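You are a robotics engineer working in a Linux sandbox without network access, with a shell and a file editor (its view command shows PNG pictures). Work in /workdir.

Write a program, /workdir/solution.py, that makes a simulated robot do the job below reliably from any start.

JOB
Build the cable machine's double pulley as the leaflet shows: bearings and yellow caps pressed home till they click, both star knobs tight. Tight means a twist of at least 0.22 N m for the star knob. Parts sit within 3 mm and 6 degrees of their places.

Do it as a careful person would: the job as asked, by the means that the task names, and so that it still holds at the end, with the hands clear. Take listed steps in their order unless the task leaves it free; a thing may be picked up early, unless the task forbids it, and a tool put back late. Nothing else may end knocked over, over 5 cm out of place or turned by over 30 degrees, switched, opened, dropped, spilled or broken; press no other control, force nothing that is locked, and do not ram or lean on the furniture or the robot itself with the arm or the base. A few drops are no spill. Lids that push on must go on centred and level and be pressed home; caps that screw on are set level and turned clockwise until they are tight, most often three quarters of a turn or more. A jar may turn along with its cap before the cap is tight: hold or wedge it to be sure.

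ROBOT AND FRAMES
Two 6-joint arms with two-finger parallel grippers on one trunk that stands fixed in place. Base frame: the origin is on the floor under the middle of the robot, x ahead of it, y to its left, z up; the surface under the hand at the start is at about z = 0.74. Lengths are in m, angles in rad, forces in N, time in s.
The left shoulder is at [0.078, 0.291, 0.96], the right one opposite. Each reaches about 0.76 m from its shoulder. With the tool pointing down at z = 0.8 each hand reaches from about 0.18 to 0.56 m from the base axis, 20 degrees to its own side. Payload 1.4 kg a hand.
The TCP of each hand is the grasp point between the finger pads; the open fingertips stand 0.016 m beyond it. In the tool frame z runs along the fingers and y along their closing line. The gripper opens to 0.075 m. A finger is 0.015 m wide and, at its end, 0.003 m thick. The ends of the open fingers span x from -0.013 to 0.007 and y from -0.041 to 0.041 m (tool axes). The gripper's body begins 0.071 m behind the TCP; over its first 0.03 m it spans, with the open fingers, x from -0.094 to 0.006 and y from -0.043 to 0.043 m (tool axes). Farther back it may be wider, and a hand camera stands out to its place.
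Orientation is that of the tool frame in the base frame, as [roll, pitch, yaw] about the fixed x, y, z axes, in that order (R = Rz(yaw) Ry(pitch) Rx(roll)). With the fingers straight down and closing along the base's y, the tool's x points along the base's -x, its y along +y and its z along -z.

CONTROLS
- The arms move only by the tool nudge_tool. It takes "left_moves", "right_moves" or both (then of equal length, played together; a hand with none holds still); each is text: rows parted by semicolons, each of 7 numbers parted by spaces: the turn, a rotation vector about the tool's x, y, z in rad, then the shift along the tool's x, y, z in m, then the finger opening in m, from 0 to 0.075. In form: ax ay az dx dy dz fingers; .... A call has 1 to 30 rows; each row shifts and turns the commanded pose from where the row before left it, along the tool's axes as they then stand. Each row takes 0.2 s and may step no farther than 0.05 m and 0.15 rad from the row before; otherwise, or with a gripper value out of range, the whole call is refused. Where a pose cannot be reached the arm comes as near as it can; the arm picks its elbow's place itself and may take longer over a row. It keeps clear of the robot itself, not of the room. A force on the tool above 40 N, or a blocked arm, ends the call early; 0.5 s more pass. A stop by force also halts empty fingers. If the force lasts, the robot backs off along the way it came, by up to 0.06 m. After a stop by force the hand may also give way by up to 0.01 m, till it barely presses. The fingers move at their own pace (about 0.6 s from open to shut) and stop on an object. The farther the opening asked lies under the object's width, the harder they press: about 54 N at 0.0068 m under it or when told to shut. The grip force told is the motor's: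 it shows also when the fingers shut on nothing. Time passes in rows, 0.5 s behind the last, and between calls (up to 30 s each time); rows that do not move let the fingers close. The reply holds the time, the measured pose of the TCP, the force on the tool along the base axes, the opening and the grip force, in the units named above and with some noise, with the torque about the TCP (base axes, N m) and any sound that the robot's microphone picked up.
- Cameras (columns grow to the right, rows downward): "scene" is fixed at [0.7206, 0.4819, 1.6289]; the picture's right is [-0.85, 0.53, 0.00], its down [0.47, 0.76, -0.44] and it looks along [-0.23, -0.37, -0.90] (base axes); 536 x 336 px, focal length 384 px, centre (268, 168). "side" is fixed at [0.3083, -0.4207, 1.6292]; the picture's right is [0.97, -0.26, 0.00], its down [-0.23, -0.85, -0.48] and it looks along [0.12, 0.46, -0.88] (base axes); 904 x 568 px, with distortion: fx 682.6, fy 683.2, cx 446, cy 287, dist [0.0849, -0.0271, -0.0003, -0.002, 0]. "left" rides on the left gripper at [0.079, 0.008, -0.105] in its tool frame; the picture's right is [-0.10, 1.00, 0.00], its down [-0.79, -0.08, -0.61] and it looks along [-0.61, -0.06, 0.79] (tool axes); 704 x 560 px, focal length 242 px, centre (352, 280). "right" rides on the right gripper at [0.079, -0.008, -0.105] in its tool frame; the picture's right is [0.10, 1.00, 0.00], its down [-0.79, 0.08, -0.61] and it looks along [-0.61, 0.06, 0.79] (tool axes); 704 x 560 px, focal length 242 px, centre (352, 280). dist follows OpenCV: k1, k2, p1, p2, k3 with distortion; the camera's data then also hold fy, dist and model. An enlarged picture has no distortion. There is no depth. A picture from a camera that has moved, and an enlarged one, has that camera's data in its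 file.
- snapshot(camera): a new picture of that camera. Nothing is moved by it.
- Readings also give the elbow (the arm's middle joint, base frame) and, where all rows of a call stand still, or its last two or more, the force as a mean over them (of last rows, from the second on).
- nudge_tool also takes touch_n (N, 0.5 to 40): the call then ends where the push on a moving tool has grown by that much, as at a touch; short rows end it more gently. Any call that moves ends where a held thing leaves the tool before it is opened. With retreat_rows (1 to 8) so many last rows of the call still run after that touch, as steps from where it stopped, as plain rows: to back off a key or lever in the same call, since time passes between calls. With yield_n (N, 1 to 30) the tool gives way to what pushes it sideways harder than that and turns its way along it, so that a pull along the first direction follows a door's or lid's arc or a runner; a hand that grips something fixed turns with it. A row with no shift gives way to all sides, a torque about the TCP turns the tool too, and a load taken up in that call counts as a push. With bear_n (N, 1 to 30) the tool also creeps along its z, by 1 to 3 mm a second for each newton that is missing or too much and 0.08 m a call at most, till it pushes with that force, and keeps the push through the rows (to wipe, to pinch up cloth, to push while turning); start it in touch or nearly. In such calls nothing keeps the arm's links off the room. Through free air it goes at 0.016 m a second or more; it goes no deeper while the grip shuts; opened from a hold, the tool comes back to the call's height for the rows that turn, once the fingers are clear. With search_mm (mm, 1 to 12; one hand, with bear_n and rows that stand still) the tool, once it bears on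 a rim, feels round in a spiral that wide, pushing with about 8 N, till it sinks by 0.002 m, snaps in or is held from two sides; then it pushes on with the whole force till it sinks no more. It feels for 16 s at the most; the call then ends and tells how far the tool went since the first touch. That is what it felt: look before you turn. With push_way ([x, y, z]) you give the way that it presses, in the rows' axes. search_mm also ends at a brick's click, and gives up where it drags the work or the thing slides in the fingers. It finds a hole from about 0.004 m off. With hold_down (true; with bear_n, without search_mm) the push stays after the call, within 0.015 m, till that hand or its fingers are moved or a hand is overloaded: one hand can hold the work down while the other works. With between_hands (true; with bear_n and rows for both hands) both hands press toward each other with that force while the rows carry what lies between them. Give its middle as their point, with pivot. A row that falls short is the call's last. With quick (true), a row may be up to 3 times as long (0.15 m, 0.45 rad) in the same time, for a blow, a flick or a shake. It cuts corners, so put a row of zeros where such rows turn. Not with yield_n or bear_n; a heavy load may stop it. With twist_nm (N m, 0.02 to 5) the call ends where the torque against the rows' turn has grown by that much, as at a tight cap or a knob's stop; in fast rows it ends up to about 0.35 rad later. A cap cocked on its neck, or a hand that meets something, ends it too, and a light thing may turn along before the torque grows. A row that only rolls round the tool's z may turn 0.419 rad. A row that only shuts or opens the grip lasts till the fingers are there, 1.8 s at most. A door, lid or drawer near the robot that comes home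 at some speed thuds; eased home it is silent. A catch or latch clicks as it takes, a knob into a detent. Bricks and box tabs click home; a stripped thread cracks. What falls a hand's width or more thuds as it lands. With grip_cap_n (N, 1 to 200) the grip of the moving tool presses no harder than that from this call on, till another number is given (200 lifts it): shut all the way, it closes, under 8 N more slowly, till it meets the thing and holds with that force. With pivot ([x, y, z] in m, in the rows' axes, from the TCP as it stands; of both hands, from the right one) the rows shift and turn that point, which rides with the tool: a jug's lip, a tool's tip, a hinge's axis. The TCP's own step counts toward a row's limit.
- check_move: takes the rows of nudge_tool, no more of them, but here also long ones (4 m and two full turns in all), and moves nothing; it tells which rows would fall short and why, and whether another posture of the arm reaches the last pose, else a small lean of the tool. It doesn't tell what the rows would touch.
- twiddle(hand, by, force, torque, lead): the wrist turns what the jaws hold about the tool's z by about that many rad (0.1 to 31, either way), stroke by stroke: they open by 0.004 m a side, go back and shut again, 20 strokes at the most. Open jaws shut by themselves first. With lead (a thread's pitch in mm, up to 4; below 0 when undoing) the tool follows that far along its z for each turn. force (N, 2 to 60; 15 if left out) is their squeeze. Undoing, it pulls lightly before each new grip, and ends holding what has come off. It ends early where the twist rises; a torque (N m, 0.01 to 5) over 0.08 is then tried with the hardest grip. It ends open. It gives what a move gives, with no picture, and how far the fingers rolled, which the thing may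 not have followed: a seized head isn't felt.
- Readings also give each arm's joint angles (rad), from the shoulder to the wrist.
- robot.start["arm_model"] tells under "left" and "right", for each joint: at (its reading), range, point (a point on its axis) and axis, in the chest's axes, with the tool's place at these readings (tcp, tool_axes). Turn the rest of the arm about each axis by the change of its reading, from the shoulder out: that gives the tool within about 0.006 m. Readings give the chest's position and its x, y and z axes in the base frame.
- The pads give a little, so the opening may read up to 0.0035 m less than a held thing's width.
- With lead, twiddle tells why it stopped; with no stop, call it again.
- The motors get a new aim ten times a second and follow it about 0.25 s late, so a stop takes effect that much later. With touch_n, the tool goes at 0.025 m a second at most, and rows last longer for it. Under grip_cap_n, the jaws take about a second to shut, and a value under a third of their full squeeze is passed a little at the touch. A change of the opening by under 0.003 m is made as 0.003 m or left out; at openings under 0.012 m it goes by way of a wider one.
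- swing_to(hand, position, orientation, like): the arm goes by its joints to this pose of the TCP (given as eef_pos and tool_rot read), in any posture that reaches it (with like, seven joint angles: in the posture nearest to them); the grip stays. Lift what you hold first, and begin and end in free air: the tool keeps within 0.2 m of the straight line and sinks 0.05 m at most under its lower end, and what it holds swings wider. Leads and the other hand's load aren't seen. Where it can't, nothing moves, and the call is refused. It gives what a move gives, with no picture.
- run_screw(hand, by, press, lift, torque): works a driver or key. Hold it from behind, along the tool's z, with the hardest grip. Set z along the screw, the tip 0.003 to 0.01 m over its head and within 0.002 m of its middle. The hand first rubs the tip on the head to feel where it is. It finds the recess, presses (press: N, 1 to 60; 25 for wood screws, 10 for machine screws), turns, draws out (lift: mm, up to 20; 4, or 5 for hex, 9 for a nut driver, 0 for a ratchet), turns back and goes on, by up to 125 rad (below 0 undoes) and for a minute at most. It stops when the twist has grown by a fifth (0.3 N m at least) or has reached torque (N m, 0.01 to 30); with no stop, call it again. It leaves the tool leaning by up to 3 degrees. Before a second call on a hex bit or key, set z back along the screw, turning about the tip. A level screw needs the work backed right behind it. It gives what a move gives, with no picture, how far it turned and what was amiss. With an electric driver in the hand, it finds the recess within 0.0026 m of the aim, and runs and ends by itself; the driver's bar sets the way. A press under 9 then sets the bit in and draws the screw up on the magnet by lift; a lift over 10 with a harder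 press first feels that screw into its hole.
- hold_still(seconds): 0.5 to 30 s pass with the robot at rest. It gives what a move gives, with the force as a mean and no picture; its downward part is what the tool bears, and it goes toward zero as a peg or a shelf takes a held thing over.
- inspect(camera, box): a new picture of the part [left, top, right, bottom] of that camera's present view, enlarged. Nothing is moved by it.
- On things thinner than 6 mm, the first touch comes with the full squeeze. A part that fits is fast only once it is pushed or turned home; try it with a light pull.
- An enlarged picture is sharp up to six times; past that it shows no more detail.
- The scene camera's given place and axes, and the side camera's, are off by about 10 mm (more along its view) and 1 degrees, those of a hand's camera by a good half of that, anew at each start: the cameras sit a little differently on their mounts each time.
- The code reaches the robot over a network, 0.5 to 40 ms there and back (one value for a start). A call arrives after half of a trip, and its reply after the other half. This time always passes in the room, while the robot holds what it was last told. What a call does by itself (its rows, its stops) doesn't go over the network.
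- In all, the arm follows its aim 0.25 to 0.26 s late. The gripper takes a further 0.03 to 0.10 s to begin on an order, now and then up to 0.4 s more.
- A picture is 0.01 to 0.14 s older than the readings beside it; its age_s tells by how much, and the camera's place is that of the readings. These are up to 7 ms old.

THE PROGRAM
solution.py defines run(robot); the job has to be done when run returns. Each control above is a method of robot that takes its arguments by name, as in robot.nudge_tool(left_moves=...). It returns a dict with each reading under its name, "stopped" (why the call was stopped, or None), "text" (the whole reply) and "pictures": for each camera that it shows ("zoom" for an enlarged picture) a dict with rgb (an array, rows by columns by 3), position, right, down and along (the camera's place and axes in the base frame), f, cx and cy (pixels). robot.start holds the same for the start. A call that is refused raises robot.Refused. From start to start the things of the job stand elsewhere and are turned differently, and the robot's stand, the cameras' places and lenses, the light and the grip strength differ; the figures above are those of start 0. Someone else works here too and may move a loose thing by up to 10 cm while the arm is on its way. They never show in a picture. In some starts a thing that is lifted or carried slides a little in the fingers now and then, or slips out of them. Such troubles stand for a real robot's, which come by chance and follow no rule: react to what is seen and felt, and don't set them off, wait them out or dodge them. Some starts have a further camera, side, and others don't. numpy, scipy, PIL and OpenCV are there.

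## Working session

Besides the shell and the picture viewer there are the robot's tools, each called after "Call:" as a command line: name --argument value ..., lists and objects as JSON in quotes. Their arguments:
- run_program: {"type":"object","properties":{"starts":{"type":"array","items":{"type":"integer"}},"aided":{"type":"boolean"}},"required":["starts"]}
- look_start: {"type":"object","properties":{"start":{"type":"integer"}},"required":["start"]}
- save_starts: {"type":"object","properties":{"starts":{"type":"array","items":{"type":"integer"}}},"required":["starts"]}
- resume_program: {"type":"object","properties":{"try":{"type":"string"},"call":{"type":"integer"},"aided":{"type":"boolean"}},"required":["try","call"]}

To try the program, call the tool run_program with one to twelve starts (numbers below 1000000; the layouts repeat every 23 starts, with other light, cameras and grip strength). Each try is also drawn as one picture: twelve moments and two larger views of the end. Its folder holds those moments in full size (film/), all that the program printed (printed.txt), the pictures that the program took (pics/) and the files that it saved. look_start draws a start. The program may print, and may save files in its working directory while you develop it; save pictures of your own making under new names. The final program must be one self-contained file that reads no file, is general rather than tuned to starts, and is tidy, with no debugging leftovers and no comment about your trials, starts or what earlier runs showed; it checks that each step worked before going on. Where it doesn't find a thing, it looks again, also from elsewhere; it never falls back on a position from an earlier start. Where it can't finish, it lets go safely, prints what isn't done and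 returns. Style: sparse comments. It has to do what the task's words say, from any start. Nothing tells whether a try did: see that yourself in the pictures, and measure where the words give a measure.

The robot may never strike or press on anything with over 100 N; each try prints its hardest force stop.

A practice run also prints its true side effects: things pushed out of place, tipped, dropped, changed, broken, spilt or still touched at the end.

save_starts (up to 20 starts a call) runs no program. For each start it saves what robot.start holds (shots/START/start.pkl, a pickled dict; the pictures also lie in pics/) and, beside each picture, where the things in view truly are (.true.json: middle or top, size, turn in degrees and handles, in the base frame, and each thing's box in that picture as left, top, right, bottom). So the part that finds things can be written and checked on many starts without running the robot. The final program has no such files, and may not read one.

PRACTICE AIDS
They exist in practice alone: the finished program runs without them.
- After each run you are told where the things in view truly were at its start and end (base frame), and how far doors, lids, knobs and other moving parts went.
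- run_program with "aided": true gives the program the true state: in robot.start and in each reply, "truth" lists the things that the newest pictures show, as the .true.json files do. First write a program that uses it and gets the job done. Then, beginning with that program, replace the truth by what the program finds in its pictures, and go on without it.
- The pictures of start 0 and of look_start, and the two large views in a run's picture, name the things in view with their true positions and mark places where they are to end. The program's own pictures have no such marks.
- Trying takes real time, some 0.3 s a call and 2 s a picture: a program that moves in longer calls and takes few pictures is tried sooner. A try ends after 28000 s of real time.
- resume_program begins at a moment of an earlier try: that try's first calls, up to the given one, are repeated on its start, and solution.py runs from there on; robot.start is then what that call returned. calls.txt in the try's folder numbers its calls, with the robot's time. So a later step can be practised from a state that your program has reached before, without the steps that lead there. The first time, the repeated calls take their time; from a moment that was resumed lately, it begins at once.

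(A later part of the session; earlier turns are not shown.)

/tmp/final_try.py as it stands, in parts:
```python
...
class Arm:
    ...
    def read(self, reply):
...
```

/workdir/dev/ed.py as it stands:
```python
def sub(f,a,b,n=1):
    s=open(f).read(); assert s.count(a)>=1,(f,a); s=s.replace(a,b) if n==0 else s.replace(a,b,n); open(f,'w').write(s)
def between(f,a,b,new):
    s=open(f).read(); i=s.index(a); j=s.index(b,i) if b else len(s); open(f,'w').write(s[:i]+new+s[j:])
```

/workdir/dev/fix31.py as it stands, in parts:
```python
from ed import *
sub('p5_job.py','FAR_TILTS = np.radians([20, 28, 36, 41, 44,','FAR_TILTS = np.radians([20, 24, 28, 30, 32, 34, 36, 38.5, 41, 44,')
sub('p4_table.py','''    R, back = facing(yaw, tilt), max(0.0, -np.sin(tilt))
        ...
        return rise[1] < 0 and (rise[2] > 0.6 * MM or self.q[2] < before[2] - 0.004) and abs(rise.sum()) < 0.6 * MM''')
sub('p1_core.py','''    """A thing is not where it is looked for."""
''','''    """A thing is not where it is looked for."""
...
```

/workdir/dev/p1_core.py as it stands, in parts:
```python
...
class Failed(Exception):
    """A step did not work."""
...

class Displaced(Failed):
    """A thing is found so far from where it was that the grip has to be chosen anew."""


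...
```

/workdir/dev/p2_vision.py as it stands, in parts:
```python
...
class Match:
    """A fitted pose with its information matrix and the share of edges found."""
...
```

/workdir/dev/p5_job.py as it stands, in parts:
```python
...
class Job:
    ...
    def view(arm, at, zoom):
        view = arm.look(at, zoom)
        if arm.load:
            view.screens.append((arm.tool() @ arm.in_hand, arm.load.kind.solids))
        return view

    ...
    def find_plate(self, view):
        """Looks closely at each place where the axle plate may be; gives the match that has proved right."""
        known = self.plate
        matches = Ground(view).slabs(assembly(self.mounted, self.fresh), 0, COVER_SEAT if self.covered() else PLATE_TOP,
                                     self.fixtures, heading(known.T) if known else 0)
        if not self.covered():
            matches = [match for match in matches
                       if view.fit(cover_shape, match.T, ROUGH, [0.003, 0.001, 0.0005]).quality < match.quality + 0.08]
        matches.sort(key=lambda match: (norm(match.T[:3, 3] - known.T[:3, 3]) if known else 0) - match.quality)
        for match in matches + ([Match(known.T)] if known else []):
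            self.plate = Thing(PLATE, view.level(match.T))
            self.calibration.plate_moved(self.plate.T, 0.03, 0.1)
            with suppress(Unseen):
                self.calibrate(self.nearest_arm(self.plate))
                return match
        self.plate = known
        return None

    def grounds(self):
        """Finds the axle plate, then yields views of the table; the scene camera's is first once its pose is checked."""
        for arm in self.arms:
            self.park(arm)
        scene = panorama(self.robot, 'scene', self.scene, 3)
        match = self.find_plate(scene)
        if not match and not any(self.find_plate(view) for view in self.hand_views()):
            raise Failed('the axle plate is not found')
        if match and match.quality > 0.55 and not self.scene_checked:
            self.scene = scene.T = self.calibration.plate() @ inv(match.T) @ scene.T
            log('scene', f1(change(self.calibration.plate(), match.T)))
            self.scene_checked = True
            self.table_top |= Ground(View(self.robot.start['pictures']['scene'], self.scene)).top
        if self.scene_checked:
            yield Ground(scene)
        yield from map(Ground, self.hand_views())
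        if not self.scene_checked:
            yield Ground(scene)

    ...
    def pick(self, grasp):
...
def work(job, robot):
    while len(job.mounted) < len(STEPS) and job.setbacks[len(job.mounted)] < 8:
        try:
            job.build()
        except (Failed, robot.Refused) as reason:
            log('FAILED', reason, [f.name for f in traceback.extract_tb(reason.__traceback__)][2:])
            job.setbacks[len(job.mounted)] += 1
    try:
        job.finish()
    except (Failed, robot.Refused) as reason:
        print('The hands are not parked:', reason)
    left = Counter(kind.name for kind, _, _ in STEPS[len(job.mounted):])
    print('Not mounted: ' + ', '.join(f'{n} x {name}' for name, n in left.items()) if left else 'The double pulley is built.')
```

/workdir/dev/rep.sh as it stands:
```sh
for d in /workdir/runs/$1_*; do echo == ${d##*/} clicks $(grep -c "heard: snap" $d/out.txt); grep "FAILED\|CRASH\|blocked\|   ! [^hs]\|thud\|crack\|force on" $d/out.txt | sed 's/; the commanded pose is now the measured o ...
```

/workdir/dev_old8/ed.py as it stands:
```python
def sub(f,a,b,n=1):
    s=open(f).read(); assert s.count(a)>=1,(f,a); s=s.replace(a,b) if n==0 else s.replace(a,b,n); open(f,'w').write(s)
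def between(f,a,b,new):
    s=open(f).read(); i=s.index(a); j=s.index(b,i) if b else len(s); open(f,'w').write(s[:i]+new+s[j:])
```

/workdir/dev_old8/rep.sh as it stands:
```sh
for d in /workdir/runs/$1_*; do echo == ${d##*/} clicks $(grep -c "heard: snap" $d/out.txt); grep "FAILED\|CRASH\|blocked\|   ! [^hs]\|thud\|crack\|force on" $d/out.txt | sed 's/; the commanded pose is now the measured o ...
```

```bash
cd /workdir/dev; bash rep.sh 031 | awk 'length>0' | grep -v "^$" | awk '/==/{n=0} {if(n++<14)print}'; sed -n 20,70p ../runs/031_start429/out.txt | cut -c1-200
```

```text
== 031_start415 clicks 5
97/20 blocked [-0.8 -0.5 0.9]
== 031_start416 clicks 5
71/17 FAILED the spacer is not where it was ['mount', 'fetch', 'pick', 'measure', 'see_thing']
== 031_start417 clicks 5
== 031_start419 clicks 5
56/13 FAILED the spacer is not where it was ['mount', 'fetch', 'pick', 'measure', 'see_thing']
== 031_start421 clicks 5
== 031_start425 clicks 5
== 031_start426 clicks 5
59/12 FAILED the spacer is not where it was ['mount', 'fetch', 'pick', 'measure', 'see_thing']
597/120 FAILED stopped in row 8 (left hand): the held thing left the tool ['mount', 'fetch', 'bring', 'carry', 'put_down', 'travel', 'cross', 'lift', 'follow', '_logged',
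== 031_start427 clicks 5
748/131    ! right hand out of reach, row 1 (row 1: the arm would meet the robot's body; short by 0.017 m and 0.052 rad)
748/131 FAILED the right arm does not reach ['mount', 'screw', 'twist', '_logged', 'play']
845/137    ! left hand out of reach, row 1 (row 1: the arm would meet the robot's body; short by 0.007 m and 0.035 rad)
845/137 FAILED the left arm does not reach ['mount', 'screw', 'twist', '_logged', 'play']
898/143 FAILED the star knob is not where it was ['mount', 'fetch', 'pick', 'measure', 'see_thing']
918/146 FAILED the star knob is not where it was ['mount', 'fetch', 'bring', 'look_closely', 'see_thing']
1152/167    ! right hand out of reach, row 1 (row 1: the arm would meet the robot's body; short by 0.003 m and 0.017 rad)
1152/167 FAILED the right arm does not reach ['mount', 'screw', 'twist', '_logged', 'play']
1197/171    ! left hand out of reach, row 2 (row 2: the arm would meet the robot's body; short by 0.003 m and 0.052 rad)
1197/171 FAILED the left arm does not reach ['mount', 'screw', 'twist', '_logged', 'play']
== 031_start429 clicks 0
40/8 FAILED stopped in row 12 (right hand): the held thing left the tool ['set_up', 'carry', 'put_down', 'travel', 'cross', 'follow', '_logged', 'play']
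271/84 FAILED the axle plate is not found ['survey', 'grounds']
502/160 FAILED the axle plate is not found ['survey', 'grounds']
733/236 FAILED the axle plate is not found ['survey', 'grounds']
964/312 FAILED the axle plate is not found ['survey', 'grounds']
1195/388 FAILED the axle plate is not found ['survey', 'grounds']
1426/464 FAILED the axle plate is not found ['survey', 'grounds']
1657/540 FAILED the axle plate is not found ['survey', 'grounds']
== 031_start430 clicks 5
== 031_start435 clicks 5
== 031_start436 clicks 5
26/6    cand cap [713.7 -272.8] r 0.67 q 0.85 n 79
26/6    cand cap [622.3 -317.0] r 0.63 q 0.75 n 69
26/6    cand cap [512.0 -245.4] r 0.55 q 0.75 n 69
26/6    cand star knob [525.9 -307.5] r 0.69 q 0.83 n 92
26/6    cand star knob [367.6 -22.9] r 0.55 q 0.75 n 83
26/6    cand star knob [660.9 -134.7] r 0.22 q 0.43 n 47
26/6    cand star knob [464.6 247.2] r 0.17 q 0.41 n 45
26/6    cand bearing [472.2 251.0] r 0.42 q 0.88 n 116
26/6    cand bearing [668.6 -137.4] r 0.41 q 0.76 n 100
26/6    cand spacer [493.8 97.9] r 0.42 q 0.89 n 87
26/6    cand spacer [370.1 190.4] r 0.41 q 0.88 n 86
26/6    cand spacer [454.4 -211.2] r 0.39 q 0.94 n 93
26/6    cand spacer [352.7 275.1] r 0.37 q 0.93 n 91
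26/6 SURVEY 0 {}
26/6 stations 1794 [np.float64(4.87), np.float64(5.06), np.float64(5.06), np.float64(5.21), np.float64(5.26)] now inf
26/6 PICK axle plate right yaw 63 tilt 20 [518.9 -32.5 740.2]
29/7 plate right q 0.87 n 334 [1.7 0.7 0.8 0.1 0.3 -0.8]
31/8 plate right q 0.88 n 257 [0.6 -1.5 -3.5 0.6 -0.4 0.5]
36/8 short [-0.6]
36/8 at [3.8 -2.3 35.4]
38/8 grip w 7.4 f 45
38/8 PUT axle plate [290.0 -25.0 740.0] -1.3089969389957472
40/8    ! stopped in row 12 (right hand): the held thing left the tool; the commanded pose is now the measured one
40/8 FAILED stopped in row 12 (right hand): the held thing left the tool; the commanded pose is now the measured one ['set_up', 'carry', 'put_down', 'travel', 'cross', 'follow', '_logged', 'play']
51/9    slab [622.7 49.8] r 0.71 q 0.38 n 176
51/9    slab [351.4 64.1] r 0.55 q 0.28 n 130
51/9    slab [702.9 13.0] r 0.21 q 0.19 n 89
51/9    slab [697.8 -137.2] r 0.12 q 0.21 n 98
54/10 plate right q 0.22 n 93 [-74.4 11.5 31.6 67.7 55.8 -10.6]
57/11 plate right q 0.20 n 71 [3.1 -0.8 -50.8 80.6 -73.7 16.2]
60/12 plate right q 0.20 n 53 [-31.9 -10.9 261.2 67.1 61.7 -11.5]
63/13 plate right q 0.23 n 93 [-40.3 31.1 84.6 71.4 60.8 -13.3]
66/14 plate right q 0.23 n 100 [-57.3 -12.9 42.9 79.0 58.6 -17.5]
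69/15 plate right q 0.22 n 96 [-33.8 30.3 107.0 66.0 67.3 -11.4]
72/16 plate right q 0.24 n 96 [10.5 -2.8 -36.4 78.1 -20.4 18.7]
78/17    slab [638.8 49.7] r 0.61 q 0.26 n 97
78/17    slab [368.2 87.5] r 0.21 q 0.15 n 67
81/18 plate right q 0.24 n 106 [-12.9 12.7 135.0 66.0 59.1 -10.4]
84/19 plate right q 0.20 n 75 [1.5 0.6 -52.7 85.5 -73.6 14.4]
87/20 plate right q 0.18 n 44 [-30.9 -8.0 238.5 69.8 63.8 -12.3]
90/21 plate right q 0.26 n 108 [-43.1 33.5 87.0 72.0 62.9 -14.4]
93/22 plate right q 0.22 n 97 [-20.0 -17.4 117.4 69.1 52.5 -11.0]
96/23 plate right q 0.19 n 82 [-14.8 7.1 141.7 79.6 70.7 -15.7]
99/24 plate right q 0.22 n 77 [-38.9 2.9 89.2 64.8 58.1 -9.4]
105/26 plate left q 0.24 n 88 [35.7 -31.6 133.3 87.7 50.9 11.4]
109/28 plate left q 0.20 n 55 [4.7 18.9 168.5 74.8 -17.7 16.4]
113/30 plate left q 0.21 n 82 [-4.5 13.1 -121.9 56.7 70.1 16.8]
117/32 plate left q 0.21 n 77 [8.9 12.3 -99.1 67.0 30.3 8.7]
121/34 plate left q 0.26 n 112 [-41.3 42.9 27.8 87.9 41.0 15.0]
125/36 plate left q 0.18 n 77 [22.1 -9.4 -68.9 84.5 -21.8 15.5]
129/38 plate left q 0.18 n 53 [-5.3 -1.3 -27.1 69.3 -39.7 6.2]
```

View /workdir/runs/031_start429/film.png

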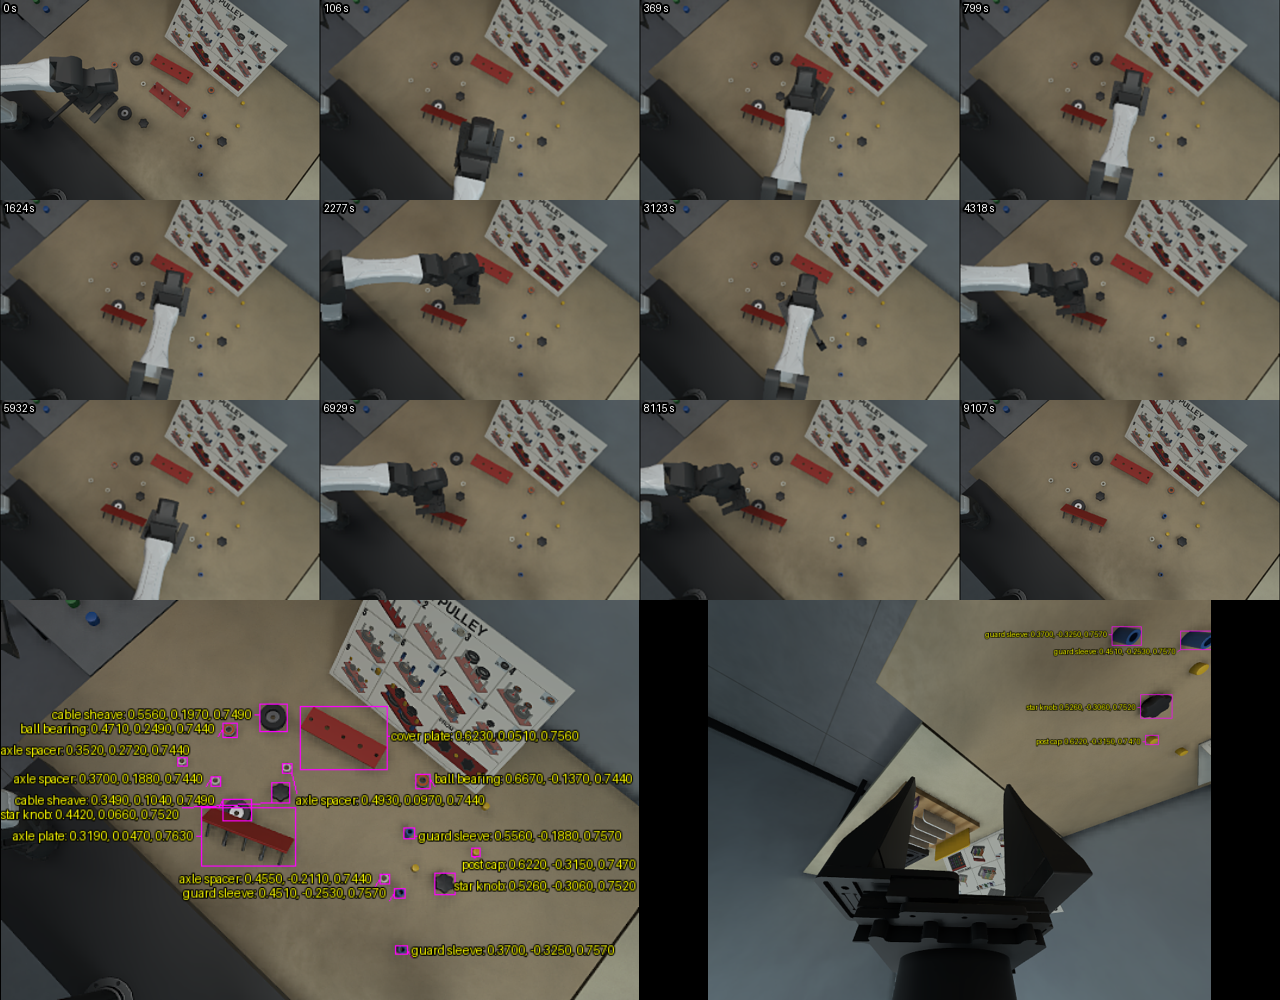

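```bash
cd /workdir/dev; cat > st14.py <<'E'
import glob,re
n=0
for f in sorted(glob.glob('/workdir/runs/0[23]*/out.txt')):
    L=open(f).read().split('\n');pick=None;k=0;n+=1
    for i,l in enumerate(L):
        if ' PICK ' in l: pick=l
        if 'grip w' in l: k+=1
        if 'FAILED' in l and ('left the' in l or 'not seen in the hand' in l or 'lies badly' in l):
            print(f.split('/')[-2],'grip#',k,pick and pick.split(' ',2)[2][:40],'|',l.split(' ')[0],l.split('FAILED')[1][:22],re.findall(r"'(\w+)'",l)[-7:-3],'|',L[-2].split(' ',1)[1][:7])
print(n)
E
python3 st14.py; grep -n "PUT axle\|SCREW\|stations" ../runs/031_start427/out.txt | cut -c1-160
```

```text
020_start0 grip# 1 axle plate right yaw 5 tilt 20 [410.7 70 | 58/13  stopped in row 11 (ri ['put_down', 'travel', 'cross', 'lift'] | END 17 
020_start0 grip# 2 axle plate left yaw -8 tilt 20 [417.9 79 | 87/17  stopped in row 9 (lef ['put_down', 'travel', 'cross', 'lift'] | END 17 
020_start11 grip# 7 bearing left yaw -15 tilt 20 [500.4 218. | 380/67  stopped in row 6 (lef ['mount', 'thread', 'lift'] | END 17 
020_start11 grip# 16 cover plate left yaw -4 tilt 36 [582.2 - | 721/126  stopped in row 8 (lef ['put_down', 'travel', 'cross', 'lift'] | END 17 
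020_start25 grip# 40 star knob right yaw -23 tilt 27 [651.2 - | 1120/156  stopped in row 6 (rig ['mount', 'screw'] | END 17 
020_start27 grip# 5 sheave left yaw 30 tilt 16 [326.5 438.5  | 161/38  the sheave is not see [] | END 13 
020_start27 grip# 17 cover plate left yaw -45 tilt 20 [464.9  | 613/121  stopped in row 6 (lef ['mount', 'thread', 'travel', 'cross'] | END 13 
020_start30 grip# 17 star knob left yaw -51 tilt 20 [474.9 82 | 592/117  the star knob is not  [] | END 17 
020_start6 grip# 4 sheave left yaw 15 tilt 20 [544.2 427.8  | 125/26  the sheave is not see [] | END 17 
020_start6 grip# 6 sheave left yaw 0 tilt 27 [641.3 342.1 7 | 200/38  stopped in row 10 (le ['mount', 'thread', 'lift'] | END 17 
020_start6 grip# 7 sheave left yaw 0 tilt 27 [640.4 337.7 7 | 234/42  stopped in row 7 (lef ['mount', 'thread', 'lift'] | END 17 
020_start9 grip# 12 sleeve right yaw 0 tilt 27 [656.7 -251.6 | 505/107  stopped in row 8 (rig ['mount', 'thread', 'sink'] | END 17 
022_start14 grip# 6 bearing left yaw -15 tilt 20 [589.0 183. | 262/55  stopped in row 9 (lef ['mount', 'thread', 'lift'] | END 11 
022_start20 grip# 16 cover plate left yaw 2 tilt 36 [605.6 95 | 506/108  stopped in row 27 (le ['carry', 'put_down', 'travel', 'cross'] | END 17 
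023_start35 grip# 5 sheave right yaw 75 tilt 27 [277.6 221.7 | 222/44  stopped in row 8 (rig ['mount', 'thread', 'travel', 'cross'] | END 17 
023_start35 grip# 7 bearing left yaw 15 tilt 20 [475.5 373.3 | 333/62  stopped in row 7 (lef ['mount', 'thread', 'lift'] | END 17 
023_start35 grip# 18 cover plate left yaw 45 tilt 20 [491.9 2 | 806/143  stopped in row 7 (lef ['mount', 'thread', 'align'] | END 17 
023_start35 grip# 19 cover plate left yaw -5 tilt 20 [510.9 - | 841/148  stopped in row 3 (lef ['put_down', 'travel', 'cross', 'lift'] | END 17 
023_start42 grip# 5 sheave left yaw 30 tilt 20 [433.6 487.6  | 252/51  stopped in row 6 (lef ['mount', 'thread', 'lift'] | END 17 
025_start40 grip# 4 sheave left yaw 0 tilt 20 [550.9 350.8 7 | 150/31  stopped in row 5 (lef ['mount', 'thread', 'lift'] | END 7 s
025_start60 grip# 16 sleeve right yaw 75 tilt 20 [283.2 172.4 | 902/162  the sleeve is not see [] | END 10 
025_start60 grip# 17 sleeve right yaw 90 tilt 24 [278.6 171.8 | 957/170  the sleeve is not see [] | END 10 
027_start40 grip# 15 cover plate left yaw 45 tilt 20 [488.6 2 | 483/106  stopped in row 10 (le ['mount', 'thread', 'lift'] | END 17 
027_start53 grip# 17 cover plate left yaw 67 tilt 20 [491.3 2 | 612/123  stopped in row 6 (lef ['mount', 'thread', 'lift'] | END 17 
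027_start57 grip# 17 cover plate right yaw 23 tilt 20 [440.4  | 676/125  stopped in row 5 (rig ['mount', 'thread', 'align'] | END 17 
027_start66 grip# 4 sheave left yaw 15 tilt 20 [349.0 365.7  | 118/25  stopped in row 8 (lef ['mount', 'thread', 'lift'] | END 17 
027_start66 grip# 17 cover plate left yaw 2 tilt 36 [607.7 99 | 561/113  stopped in row 7 (lef ['fetch', 'bring', 'carry', 'put_down'] | END 17 
029_start237 grip# 16 cover plate left yaw -1 tilt 46 [685.1 1 | 597/119  stopped in row 9 (lef ['put_down', 'travel', 'cross', 'lift'] | END 17 
029_start243 grip# 6 bearing left yaw 15 tilt 20 [550.4 413.9 | 186/41  stopped in row 12 (le ['mount', 'thread', 'lift'] | END 17 
029_start258 grip# 16 cover plate left yaw -43 tilt 20 [516.1  | 504/104  stopped in row 8 (lef ['mount', 'thread', 'lift'] | END 17 
030_start304 grip# 1 axle plate left yaw -29 tilt 20 [338.9 3 | 77/17  stopped in row 6 (lef ['put_down', 'travel', 'cross', 'lift'] | END 17 
030_start307 grip# 14 cover plate right yaw -0 tilt 44 [625.3  | 522/107  stopped in row 11 (ri ['put_down', 'travel', 'cross', 'lift'] | END 17 
030_start319 grip# 6 bearing left yaw 30 tilt 20 [426.0 457.0 | 200/46  stopped in row 5 (lef ['mount', 'thread', 'travel', 'cross'] | END 17 
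030_start319 grip# 9 bearing left yaw 30 tilt 20 [438.2 499.7 | 312/66  stopped in row 5 (lef ['mount', 'thread', 'lift'] | END 17 
030_start320 grip# 16 cover plate left yaw -1 tilt 28 [603.4 7 | 596/123  stopped in row 4 (lef ['put_down', 'travel', 'cross', 'lift'] | END 11 
031_start426 grip# 16 cover plate left yaw -4 tilt 41 [660.3 8 | 597/120  stopped in row 8 (lef ['put_down', 'travel', 'cross', 'lift'] | END 17 
031_start429 grip# 1 axle plate right yaw 63 tilt 20 [518.9 - | 40/8  stopped in row 12 (ri ['carry', 'put_down', 'travel', 'cross'] | END 0 s
95
47:26/6 stations 3145 [np.float64(4.37), np.float64(4.56), np.float64(4.59), np.float64(4.74), np.float64(4.81)] now inf
55:36/8 PUT axle plate [265.0 0.0 740.0] -1.5707963267948968
368:592/121 SCREW right [  6.     -49.7866 140.2134]
488:770/134 SCREW left [   6.     -161.9272   28.0728]
562:867/140 SCREW left [   6.     -112.5556   57.4444]
638:975/156 SCREW right [  6.     -55.1924 134.8076]
761:1176/170 SCREW left [   6.     -169.6837   20.3163]
789:1220/174 SCREW right [  6.     -54.8223 115.1777]
```

```bash
cd /workdir/dev; cat > fix32.py <<'E'
from ed import *
sub('p1_core.py','''class Displaced(Failed):''','''class Lost(Failed):
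    """A thing is not found from anywhere."""


class Displaced(Failed):''')
sub('p5_job.py',"raise Failed('the axle plate is not found')","raise Lost('the axle plate is not found')")
sub('p5_job.py',"for match in matches + ([Match(known.T)] if known else []):","for match in matches + ([Match(known.T)] if known and not view.hand else []):")
sub('p5_job.py',"            job.setbacks[len(job.mounted)] += 1\n","            job.setbacks[len(job.mounted)] += 3 if isinstance(reason, Lost) else 1\n")
E
python3 fix32.py; cat final.py; grep -n "self.hand\|\.hand =" p2_vision.py
```

```text
import re,glob,ast,sys
s=''.join(open(f).read() for f in sorted(glob.glob('/workdir/dev/p[1-9]_*.py')))
out=[l for l in s.split('\n') if not re.match(r"\s*(if [^:]*: )?(log\(|checkpoint\(self\))",l)]
s='\n'.join(out)
assert s.count("def work(job, robot):\n")==1
s=s.replace("def work(job, robot):\n","def run(robot):\n    job = Job(robot)\n")
a="""        except (Failed, robot.Refused) as reason:
            job.setbacks"""
assert s.count(a)==1
s=s.replace(a,a.replace(' as reason',''))
for w in ('f1(','traceback','checkpoint',' log(','open('):
    assert w not in s,w
tree=ast.parse(s)
# unused names and undefined names
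import builtins,collections
names=collections.Counter(re.findall(r'[A-Za-z_][A-Za-z_0-9]*',s))
defs=set()
for n in ast.walk(tree):
    if isinstance(n,(ast.FunctionDef,ast.ClassDef)): defs.add(n.name)
    if isinstance(n,ast.Name) and isinstance(n.ctx,ast.Store): defs.add(n.id)
    if isinstance(n,ast.Attribute) and isinstance(n.ctx,ast.Store): defs.add(n.attr)
    if isinstance(n,ast.arg): defs.add(n.arg)
    if isinstance(n,ast.alias): defs.add(n.asname or n.name)
    if isinstance(n,ast.ExceptHandler) and n.name: defs.add(n.name)
print('once:',[d for d in defs if names[d]<2])
print('undefined:',{n.id for n in ast.walk(tree) if isinstance(n,ast.Name) and n.id not in defs and not hasattr(builtins,n.id)})
for f in ast.walk(tree):
    if isinstance(f,ast.FunctionDef):
        st={n.id for n in ast.walk(f) if isinstance(n,ast.Name) and isinstance(n.ctx,ast.Store)}|{a.arg for a in f.args.args}
        ld={n.id for n in ast.walk(f) if isinstance(n,ast.Name) and isinstance(n.ctx,ast.Load)}
        if st-ld-{'_'}: print('unused in',f.name,st-ld-{'_'})
open(sys.argv[1],'w').write(s)
L=[len(l) for l in s.split('\n')]
print(len(L),'lines; >120:',sum(x>120 for x in L),'>140:',sum(x>140 for x in L),'max',max(L))
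185:        self.hand, self.screens = None, []
216:        if self.hand is not None:
217:            tool, opening = self.hand
```

```bash
cd /workdir/dev; cat p2_vision.py
```

```text
# ---------------------------------------------------------------- edge models
# An edge sample is a row: point, tangent, outward normal, and how the colour differs inside from outside.
# A shape gives its edge samples as seen from an eye, and the solids that hide what lies behind them.

ANY, LIGHT, DARK = (0, 0, 0), (1, 0, 0), (-1, 0, 0)
RED, LIT_RED, ORANGE = (0, 1, 0), (0.7, 0.7, 0), (0, 0.7, 0.7)
YELLOW, BLUE, BLEACHED = (0, 0, 1), (-0.6, -0.5, -0.6), (0.5, -0.6, -0.6)


def line(a, b, normal, colour, n):
    a, b = np.array(a, float), np.array(b, float)
    points = a + (b - a) * (np.arange(n)[:, None] + 0.5) / n
    return np.c_[points, np.tile(np.r_[(b - a) / norm(b - a), normal, colour], (n, 1))]


def rim(eye, r, z, colour, n=32, chamfer=0.0, sense=1, x=0.0, lobe=0.0):
    """A circular edge; of a chamfer, the outermost edge that the eye sees."""
    a = (np.arange(n) + 0.5) * 2 * np.pi / n
    radial, along = np.c_[np.cos(a), np.sin(a), 0 * a], np.c_[-np.sin(a), np.cos(a), 0 * a]
    radius = (r + lobe * np.cos(6 * a))[:, None]
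    points = [x, 0, z] + radius * radial
    tangent = radius * along - 6 * lobe * np.sin(6 * a)[:, None] * radial
    seen = np.sum((sense * radial + UP) * (eye - points), axis=1) > 0
    points -= chamfer * np.where(seen[:, None], UP, sense * radial)
    return np.c_[points, tangent / norm(tangent)[:, None], sense * radial, np.tile(colour, (n, 1))]


def flanks(eye, r, z0, z1, colour, n, x=0.0):
    toward = np.arctan2(eye[1], eye[0] - x)
    spread = np.arccos(min(1.0, r / (np.hypot(eye[0] - x, eye[1]) + 1e-9)))
    normals = [np.array([np.cos(a), np.sin(a), 0]) for a in (toward - spread, toward + spread)]
    return np.vstack([line([x, 0, z0] + r * out, [x, 0, z1] + r * out, out, colour, n) for out in normals])


def tube(bore, r, z0, z1, chamfer=0.0, x=0.0, lobe=0.0):
    def contains(P, margin):
        hit = (P[..., 2] > z0 - margin) & (P[..., 2] < z1 + margin) & (np.abs(P[..., 1]) < r + lobe + margin)
        dx, dy, z = (P[hit] - [x, 0, 0]).T
        cut = np.maximum(0, z - z1 + chamfer) - margin
        radius = np.hypot(dx, dy)
        hit[hit] = (radius < r - cut + (lobe and lobe * np.cos(6 * np.arctan2(dy, dx)))) & ((radius > bore + cut) | (bore == 0))
        return hit
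    return [contains]


def board(thick, holes):
    def contains(P, margin):
        hit = (np.abs(P - [0, 0, thick / 2]) < np.array([HALF_LENGTH, HALF_WIDTH, thick / 2]) + margin).all(-1)
        for x, r in holes:
            hit[hit] = np.hypot(P[hit][:, 0] - x, P[hit][:, 1]) > r - margin
        return hit
    return [contains]


def slab(eye, thick, n):
    corners = np.array([[1, 1], [-1, 1], [-1, -1], [1, -1]]) * [HALF_LENGTH, HALF_WIDTH]
    edges = []
    for i, count in enumerate((n, n // 2, n, n // 2)):
        a, b = corners[i], corners[(i + 1) % 4]
        normal = np.r_[(a + b) / norm(a + b), 0]
        near = (eye[:2] - a) @ normal[:2] > 0
        edges.append(line([*a, thick], [*b, thick], normal, LIT_RED if near else RED, count))
        if near:
            edges.append(line([*a, 0], [*b, 0], normal, RED, count // 2))
    return edges


HALF_LENGTH, HALF_WIDTH = 92 * MM, 27.85 * MM
AXLES, POSTS = (-41 * MM, 41 * MM), (-81 * MM, 0.0, 81 * MM)
AXLE_TOP, POST_TOP, PLATE_TOP, COVER_SEAT = 59.4 * MM, 54.4 * MM, 3.95 * MM, 39 * MM


def post_shape(x):
    r, top, chamfer = (4.87 * MM, AXLE_TOP, 0.94 * MM) if x in AXLES else (3.87 * MM, POST_TOP, 1.25 * MM)
    return lambda eye: ([flanks(eye, r, 0.01, top - 0.003, ANY, 12, x), rim(eye, r - chamfer, top, ANY, 20, x=x),
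                         rim(eye, r, top - chamfer, ANY, 16, x=x)], tube(0, r, 0, top, chamfer, x))


def plate_shape(eye):
    posts = [post_shape(x)(eye) for x in POSTS + AXLES]
    return slab(eye, PLATE_TOP, 44) + sum((edges for edges, _ in posts), []), sum((solids for _, solids in posts), [])


def cover_shape(eye):
    holes = [(x, 5.5 * MM) for x in AXLES] + [(x, 4.5 * MM) for x in POSTS]
    return slab(eye, 5 * MM, 44) + [rim(eye, r, 5 * MM, LIT_RED, 20, 0.3 * MM, -1, x) for x, r in holes], board(5 * MM, holes)


def spacer_shape(eye):
    r, bore, top = 9.5 * MM, 5.34 * MM, 8 * MM
    return ([rim(eye, r, top, ANY, 48, 0.72 * MM), rim(eye, bore, top, LIGHT, 32, MM, -1), rim(eye, r, 0.4 * MM, ANY, 32)],
            tube(bore, r, 0, top, MM))


def bearing_shape(eye):
    r, bore, top, seal = 15 * MM, 5.42 * MM, 9 * MM, 8.96 * MM
    return ([rim(eye, 12.5 * MM, seal, ORANGE, 56), rim(eye, 8.16 * MM, seal, ORANGE, 36, sense=-1),
             rim(eye, r, top, ANY, 24, 0.9 * MM), rim(eye, bore, top, ANY, 16, MM, -1)], tube(bore, r, 0, top, 0.9 * MM))


def sheave_shape(eye):
    r, pocket, bore, top, floor = 29 * MM, 15.39 * MM, 5.38 * MM, 18 * MM, 8.87 * MM
    return ([rim(eye, r, top, DARK, 56, 1.1 * MM), rim(eye, r, 0.86 * MM, DARK, 48),
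             rim(eye, pocket, top, ANY, 36, 0.87 * MM, -1), rim(eye, 15 * MM, floor, LIGHT, 36),
             rim(eye, bore, floor, ANY, 20, sense=-1)], tube(pocket, r, 0, top, 1.1 * MM) + tube(bore, r, 0, floor))


def sleeve_shape(eye):
    r, bore, top = 8 * MM, 4.36 * MM, 35 * MM
    return ([rim(eye, r, top, ANY, 36, 0.89 * MM), rim(eye, bore, top, LIGHT, 24, 1.06 * MM, -1),
             rim(eye, r, 0.3 * MM, BLUE, 36), flanks(eye, r, 1 * MM, 33 * MM, BLUE, 16)], tube(bore, r, 0, top, 0.89 * MM))


def cap_shape(eye):
    return ([rim(eye, 6.9 * MM, 13.7 * MM, ANY, 36), rim(eye, 7.5 * MM, 0.35 * MM, YELLOW, 56),
             flanks(eye, 7.5 * MM, 1 * MM, 13 * MM, YELLOW, 12)], tube(0, 7.5 * MM, 0, 13.7 * MM, 0.6 * MM))


def knob_shape(eye):
    r, lobe, hub, under, top = 18.06 * MM, 1.78 * MM, 11.42 * MM, 12.64 * MM, 24 * MM
    return ([rim(eye, 16.8 * MM, top, ANY, 72, lobe=1.61 * MM), rim(eye, r, under, DARK, 72, lobe=lobe),
             rim(eye, hub, 0, DARK, 24)], tube(0, r, under, top, 1.56 * MM, lobe=lobe) + tube(0, hub, 0, under))


LEAFLET_TOP = np.array([0.15, 0, 0.259])


def leaflet_shape(_eye):
    side = np.array([0, 0.208, 0])
    return [line(-side, side, (-0.5, 0, -0.87), BLEACHED, 60)] + [
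        line(s * side, s * side + LEAFLET_TOP, (0, s, 0), ANY, 30) for s in (-1, 1)], []


def finger_shape(opening):
    def shape(_eye):
        edges = []
        for s in (-1, 1):
            for a, b, normal, n in (((6.23, 2.99, 14), (6.12, 6.32, -4), (0, s, 0), 14),
                                    ((6.2, 7.03, -10), (6.23, 14.54, -28), (0, s, 0), 14),
                                    ((5.92, 1.2, 16), (5.92, 2.2, 16), (0, 0, 1), 5),
                                    ((4, 0, 15.54), (-4, 0, 15.5), (0, -s, 0), 10),
                                    ((-6.78, 0, 13.5), (-23.48, 0.1, -6), (0, -s, 0), 14)):
                a, b = ((np.array(p) * MM + [0, opening / 2, 0]) * [1, s, 1] for p in (a, b))
                edges.append(line(a, b, normal, DARK, n))
        return edges, []
    return shape


def inside(P, solids, margin):
    hit = np.zeros(P.shape[:-1], bool)
    for contains in solids:
        hit |= contains(P, margin)
    return hit


# ---------------------------------------------------------------- pictures

RAY = np.r_[np.arange(0.6, 4, 0.7), np.arange(4, 30, 1.5), np.arange(30, 120, 3)] * MM


def sample(image, u):
    u = u.astype(np.float32)
    return cv2.remap(image, u[..., 0], u[..., 1], cv2.INTER_LINEAR, borderMode=cv2.BORDER_REPLICATE)


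class Match:
    """A fitted pose with its information matrix and the share of edges found."""

    def __init__(self, T, information=np.zeros((6, 6)), quality=0.0, count=0):
        self.T, self.information, self.quality, self.count = T, information, quality, count

    def merit(self):
        return self.quality * np.sqrt(self.count)


class View:
    """One picture with its camera's pose, and what is known to stand in the way."""

    def __init__(self, picture, T):
        self.rgb, self.f, self.T = picture['rgb'], picture['f'], T
        self.centre = np.array([picture['cx'], picture['cy']]) - 0.5
        self.size = np.array(self.rgb.shape[1::-1])
        self.hand, self.screens = None, []
        r, g, b = cv2.split(cv2.GaussianBlur(self.rgb.astype(np.float32), (0, 0), 0.7))
        self.features = cv2.merge([(r + g + b) / 3, 1.2 * (r - g), 1.2 * (g - b)])

    def project(self, P):
        X = apply(inv(self.T), P)
        return self.centre + self.f * X[..., :2] / np.maximum(X[..., 2:], 1e-3)

    def along_ray(self, p, height):
        """The point at a height above the table that this camera sees at the same pixel as p."""
        eye = self.T[:3, 3]
        return eye + (p - eye) * (TABLE + height - eye[2]) / (p[2] - eye[2])

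    def level(self, T, height=0.0):
        """T slid along its line of sight till it lies flat at a height above the table."""
        return on_table(*self.along_ray(T[:3, 3], height)[:2], heading(T), height)

    def scale(self, p):
        """Pixels to a metre at p."""
        return self.f / max(apply(inv(self.T), p)[2], 0.03)

    def shows(self, P, border=3):
        u = self.project(P)
        return (apply(inv(self.T), P)[..., 2] > 0.02) & ((u > border) & (u < self.size - 1 - border)).all(-1)

    def rays(self, P):
        way = self.T[:3, 3] - P
        return P[:, None] + RAY[:, None] * (way / norm(way)[:, None])[:, None]

    def screened(self, rays):
        hit = np.zeros(len(rays), bool)
        if self.hand is not None:
            tool, opening = self.hand
            way = rays[:, 0] - self.T[:3, 3]
            steps = np.arange(0.05, 0.16, 0.003)
            near_eye = self.T[:3, 3] + steps[:, None] * (way / norm(way)[:, None])[:, None]
            hit |= (hand_distance(apply(inv(tool), rays), opening) < np.minimum(0.03 * RAY, MM)).any(1)
            hit |= ((hand_distance(apply(inv(tool), near_eye), opening) < MM) & (steps < norm(way)[:, None] - 0.1)).any(1)
        for T, solids in self.screens:
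            hit |= inside(apply(inv(T), rays), solids, 0.3 * MM).any(1)
        return hit

    def edges(self, shape, T):
        """The visible edge samples: points, their pixels, their normals in the picture, their colours."""
        edges, solids = shape(inv(T)[:3] @ self.T[:, 3])
        E = np.vstack(edges)
        E = E[self.shows(apply(T, E[:, :3]))]
        rays = self.rays(apply(T, E[:, :3]))
        E = E[~(inside(apply(inv(T), rays), solids, -0.25 * MM).any(1) | self.screened(rays))]
        u, ahead, out = (self.project(apply(T, E[:, :3] + 1e-4 * w)) for w in (0, E[:, 3:6], E[:, 6:9]))
        n = (ahead - u)[:, ::-1] * [1, -1]
        n *= (np.where(np.sum(n * (out - u), axis=1) < 0, -1, 1) / (norm(n) + 1e-12))[:, None]
        return E[:, :3], u, n, E[:, 9:]

    def blurred(self, sigma):
        return self.features if sigma < 0.9 else cv2.GaussianBlur(self.features, (0, 0), sigma)

    @staticmethod
    def strength(step, brightness, colours):
        """How much a colour step looks like the expected edge."""
        signed = np.maximum(np.einsum('ijk,ik->ij', step, colours), 0)
        contrast = np.where(colours.any(1)[:, None], signed, norm(step)) / (brightness + 20)
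        return np.sqrt(np.clip((contrast - 0.025) / 0.1, 0, None))

    def search(self, shape, T, shifts, step):
        """Scores the shape at T moved by each of the shifts, which lie a step apart."""
        P, _, n, colours = self.edges(shape, T)
        if len(P) < 10:
            return np.zeros(len(shifts))
        gap = max(1.0, 0.6 * step * self.scale(T[:3, 3]))
        image = self.blurred(gap * 0.8)
        u = self.project(apply(T, P)[:, None] + shifts)
        a, b = sample(image, u - gap * n[:, None]), sample(image, u + gap * n[:, None])
        found = self.strength(a - b, (a[..., 0] + b[..., 0]) / 2, colours)
        return np.mean(np.minimum(found, 1.5) * ((u > 0) & (u < self.size - 1)).all(-1), axis=0)

    def peaks(self, u, n, colours, reach):
        """Candidate edges along each normal: their offsets in pixels and their strengths."""
        step = max(1.0, reach / 14)
        along = np.arange(-reach - 2 * step, reach + 2.5 * step, step)
        image, across = self.blurred(0.6 * step), n[:, ::-1] * [-1, 1]
        profile = sum(sample(image, (u + k * across)[:, None] + along[:, None] * n[:, None]) for k in (-1.5, 0, 1.5)) / 3
        s = self.strength(profile[:, :-2] - profile[:, 2:], profile[:, 1:-1, 0], colours) ** 2
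        a, b, c = s[:, :-2], s[:, 1:-1], s[:, 2:]
        at = along[2:-2] + step * np.clip(0.5 * (a - c) / np.minimum(a - 2 * b + c, -1e-9), -0.5, 0.5)
        return at, np.where((b >= a) & (b > c), np.sqrt(b), 0)

    def fit(self, shape, T, sigma, reaches, prior=None, slack=0.2 * MM):
        """Pulls the shape onto the picture's edges; sigma tells how far its pose may stray from the prior."""
        prior = T if prior is None else prior
        stiffness = np.diag(np.array(sigma, float) ** -2)
        for reach in reaches:
            P, u, n, colours = self.edges(shape, T)
            if len(P) < 12:
                return Match(T)
            reach = max(3.0, reach * self.scale(apply(T, P).mean(0)))
            at, strength = self.peaks(u, n, colours, reach)
            rows = np.arange(len(P))
            for spread in np.geomspace(0.6 * reach, max(0.8, 0.2 * reach), 5):
                X = apply(T, P)
                moved = np.sum((self.project(X) - u) * n, axis=1)
                best = np.argmax(np.minimum(strength, 1.6) * np.exp(-0.5 * ((at - moved[:, None]) / spread) ** 2), axis=1)
                error, found = at[rows, best] - moved, strength[rows, best]
                weight = np.minimum(found, 1) / (1 + (error / (0.6 * spread)) ** 2) ** 2 / (2 * spread) ** 2
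                C = apply(inv(self.T), X)
                G = self.f / C[:, 2:] * np.c_[n, -np.sum(n * C[:, :2], axis=1) / C[:, 2]] @ self.T[:3, :3].T
                J = np.c_[np.cross(X - T[:3, 3], G), G]
                information = J.T @ (J * weight[:, None])
                T = changed(T, np.linalg.solve(information + stiffness, J.T @ (weight * error) - stiffness @ change(T, prior)))
        good = (np.abs(error) < max(1.0, slack * self.scale(T[:3, 3]))) & (found > 0.3)
        return Match(T, information, good.mean(), good.sum())


def told_pose(picture):
    U, _, V = np.linalg.svd(np.array([picture['right'], picture['down'], picture['along']]).T)
    return pose(U @ V, picture['position'])


def photograph(robot, camera, T, at=None, zoom=1.0):
    """A view from the camera that stands at T, enlarged round a point."""
    if zoom <= 1:
        return View(robot.snapshot(camera=camera)['pictures'][camera], T)
    lens = robot.start['pictures'][camera]
    size, X = np.array(lens['rgb'].shape[1::-1]), apply(inv(T), at)
    half = np.round(size / 2 / zoom)
    middle = np.round(np.clip([lens['cx'], lens['cy']] + lens['f'] * X[:2] / max(X[2], 0.01), half, size - half))
    box = [int(v) for v in (*(middle - half), *(middle + half))]
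    return View(robot.inspect(camera=camera, box=box)['pictures']['zoom'], T)


def panorama(robot, camera, T, n):
    """The camera's whole view, put together from n by n enlarged pictures."""
    lens = robot.start['pictures'][camera]
    size = np.array(lens['rgb'].shape[1::-1])
    rgb, centre = np.zeros((*size[::-1] * n, 3), np.uint8), n * np.array([lens['cx'], lens['cy']])
    tile = size // n + 4
    for i, j in np.ndindex(n, n):
        corner = (size - tile) * [i, j] // (n - 1)
        picture = robot.inspect(camera=camera, box=[int(v) for v in (*corner, *(corner + tile))])['pictures']['zoom']
        scale = n * lens['f'] / picture['f']
        M = np.c_[scale * np.eye(2), centre - 0.5 - scale * (np.array([picture['cx'], picture['cy']]) - 0.5)]
        cv2.warpAffine(picture['rgb'], M, rgb.shape[1::-1], rgb, borderMode=cv2.BORDER_TRANSPARENT)
    return View({'rgb': rgb, 'f': n * lens['f'], 'cx': centre[0], 'cy': centre[1]}, T)
```

```bash
cd /workdir/dev; python3 final.py /workdir/solution.py; python3 -m py_compile ../solution.py; tail -22 ../solution.py; cp ../solution.py /workdir/final_A.py
```

```text
once: ['run']
undefined: set()
unused in leaflet_shape {'_eye'}
unused in shape {'_eye'}
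2053 lines; >120: 50 >140: 0 max 130
        for step in STEPS[len(self.mounted):]:
            self.mount(*step)

    def finish(self):
        self.free_hands()
        for arm in self.arms:
            self.park(arm)


def run(robot):
    job = Job(robot)
    while len(job.mounted) < len(STEPS) and job.setbacks[len(job.mounted)] < 8:
        try:
            job.build()
        except (Failed, robot.Refused):
            job.setbacks[len(job.mounted)] += 3 if isinstance(reason, Lost) else 1
    try:
        job.finish()
    except (Failed, robot.Refused) as reason:
        print('The hands are not parked:', reason)
    left = Counter(kind.name for kind, _, _ in STEPS[len(job.mounted):])
    print('Not mounted: ' + ', '.join(f'{n} x {name}' for name, n in left.items()) if left else 'The double pulley is built.')
```

```bash
cd /workdir/dev; python3 - <<'E'
from ed import *
between('final.py','a="""        except','for w in (','')
sub('p5_job.py',"            job.setbacks[len(job.mounted)] += 3","            print('Setback:', reason)\n            job.setbacks[len(job.mounted)] += 3")
E
python3 final.py /workdir/solution.py; python3 -m py_compile ../solution.py; tail -15 ../solution.py; cp ../solution.py /workdir/final_A.py; python3 -m pyflakes ../solution.py 2>&1 | head -3; python3 - <<'E'
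# scope-aware check for names that are read but bound nowhere
import symtable,builtins
s=open('/workdir/solution.py').read();top=symtable.symtable(s,'s','exec')
G={x.get_name() for x in top.get_symbols() if x.is_assigned() or x.is_imported() or x.is_namespace()}
def walk(t):
    for x in t.get_symbols():
        if x.is_global() and x.is_referenced() and x.get_name() not in G and not hasattr(builtins,x.get_name()): print('UNBOUND',t.get_name(),x.get_name())
    for c in t.get_children(): walk(c)
walk(top)
E
grep -n -B1 "^\s*log(\|: log(" p[345]_*.py | grep -A1 ":$" | head -30
```

```text
once: ['run']
undefined: set()
unused in leaflet_shape {'_eye'}
unused in shape {'_eye'}
2054 lines; >120: 50 >140: 0 max 130

def run(robot):
    job = Job(robot)
    while len(job.mounted) < len(STEPS) and job.setbacks[len(job.mounted)] < 8:
        try:
            job.build()
        except (Failed, robot.Refused) as reason:
            print('Setback:', reason)
            job.setbacks[len(job.mounted)] += 3 if isinstance(reason, Lost) else 1
    try:
        job.finish()
    except (Failed, robot.Refused) as reason:
        print('The hands are not parked:', reason)
    left = Counter(kind.name for kind, _, _ in STEPS[len(job.mounted):])
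    print('Not mounted: ' + ', '.join(f'{n} x {name}' for name, n in left.items()) if left else 'The double pulley is built.')
python3.13: No module named pyflakes
p5_job.py-983-        except (Failed, robot.Refused) as reason:
p5_job.py:984:            log('FAILED', reason, [f.name for f in traceback.extract_tb(reason.__traceback__)][2:])
```

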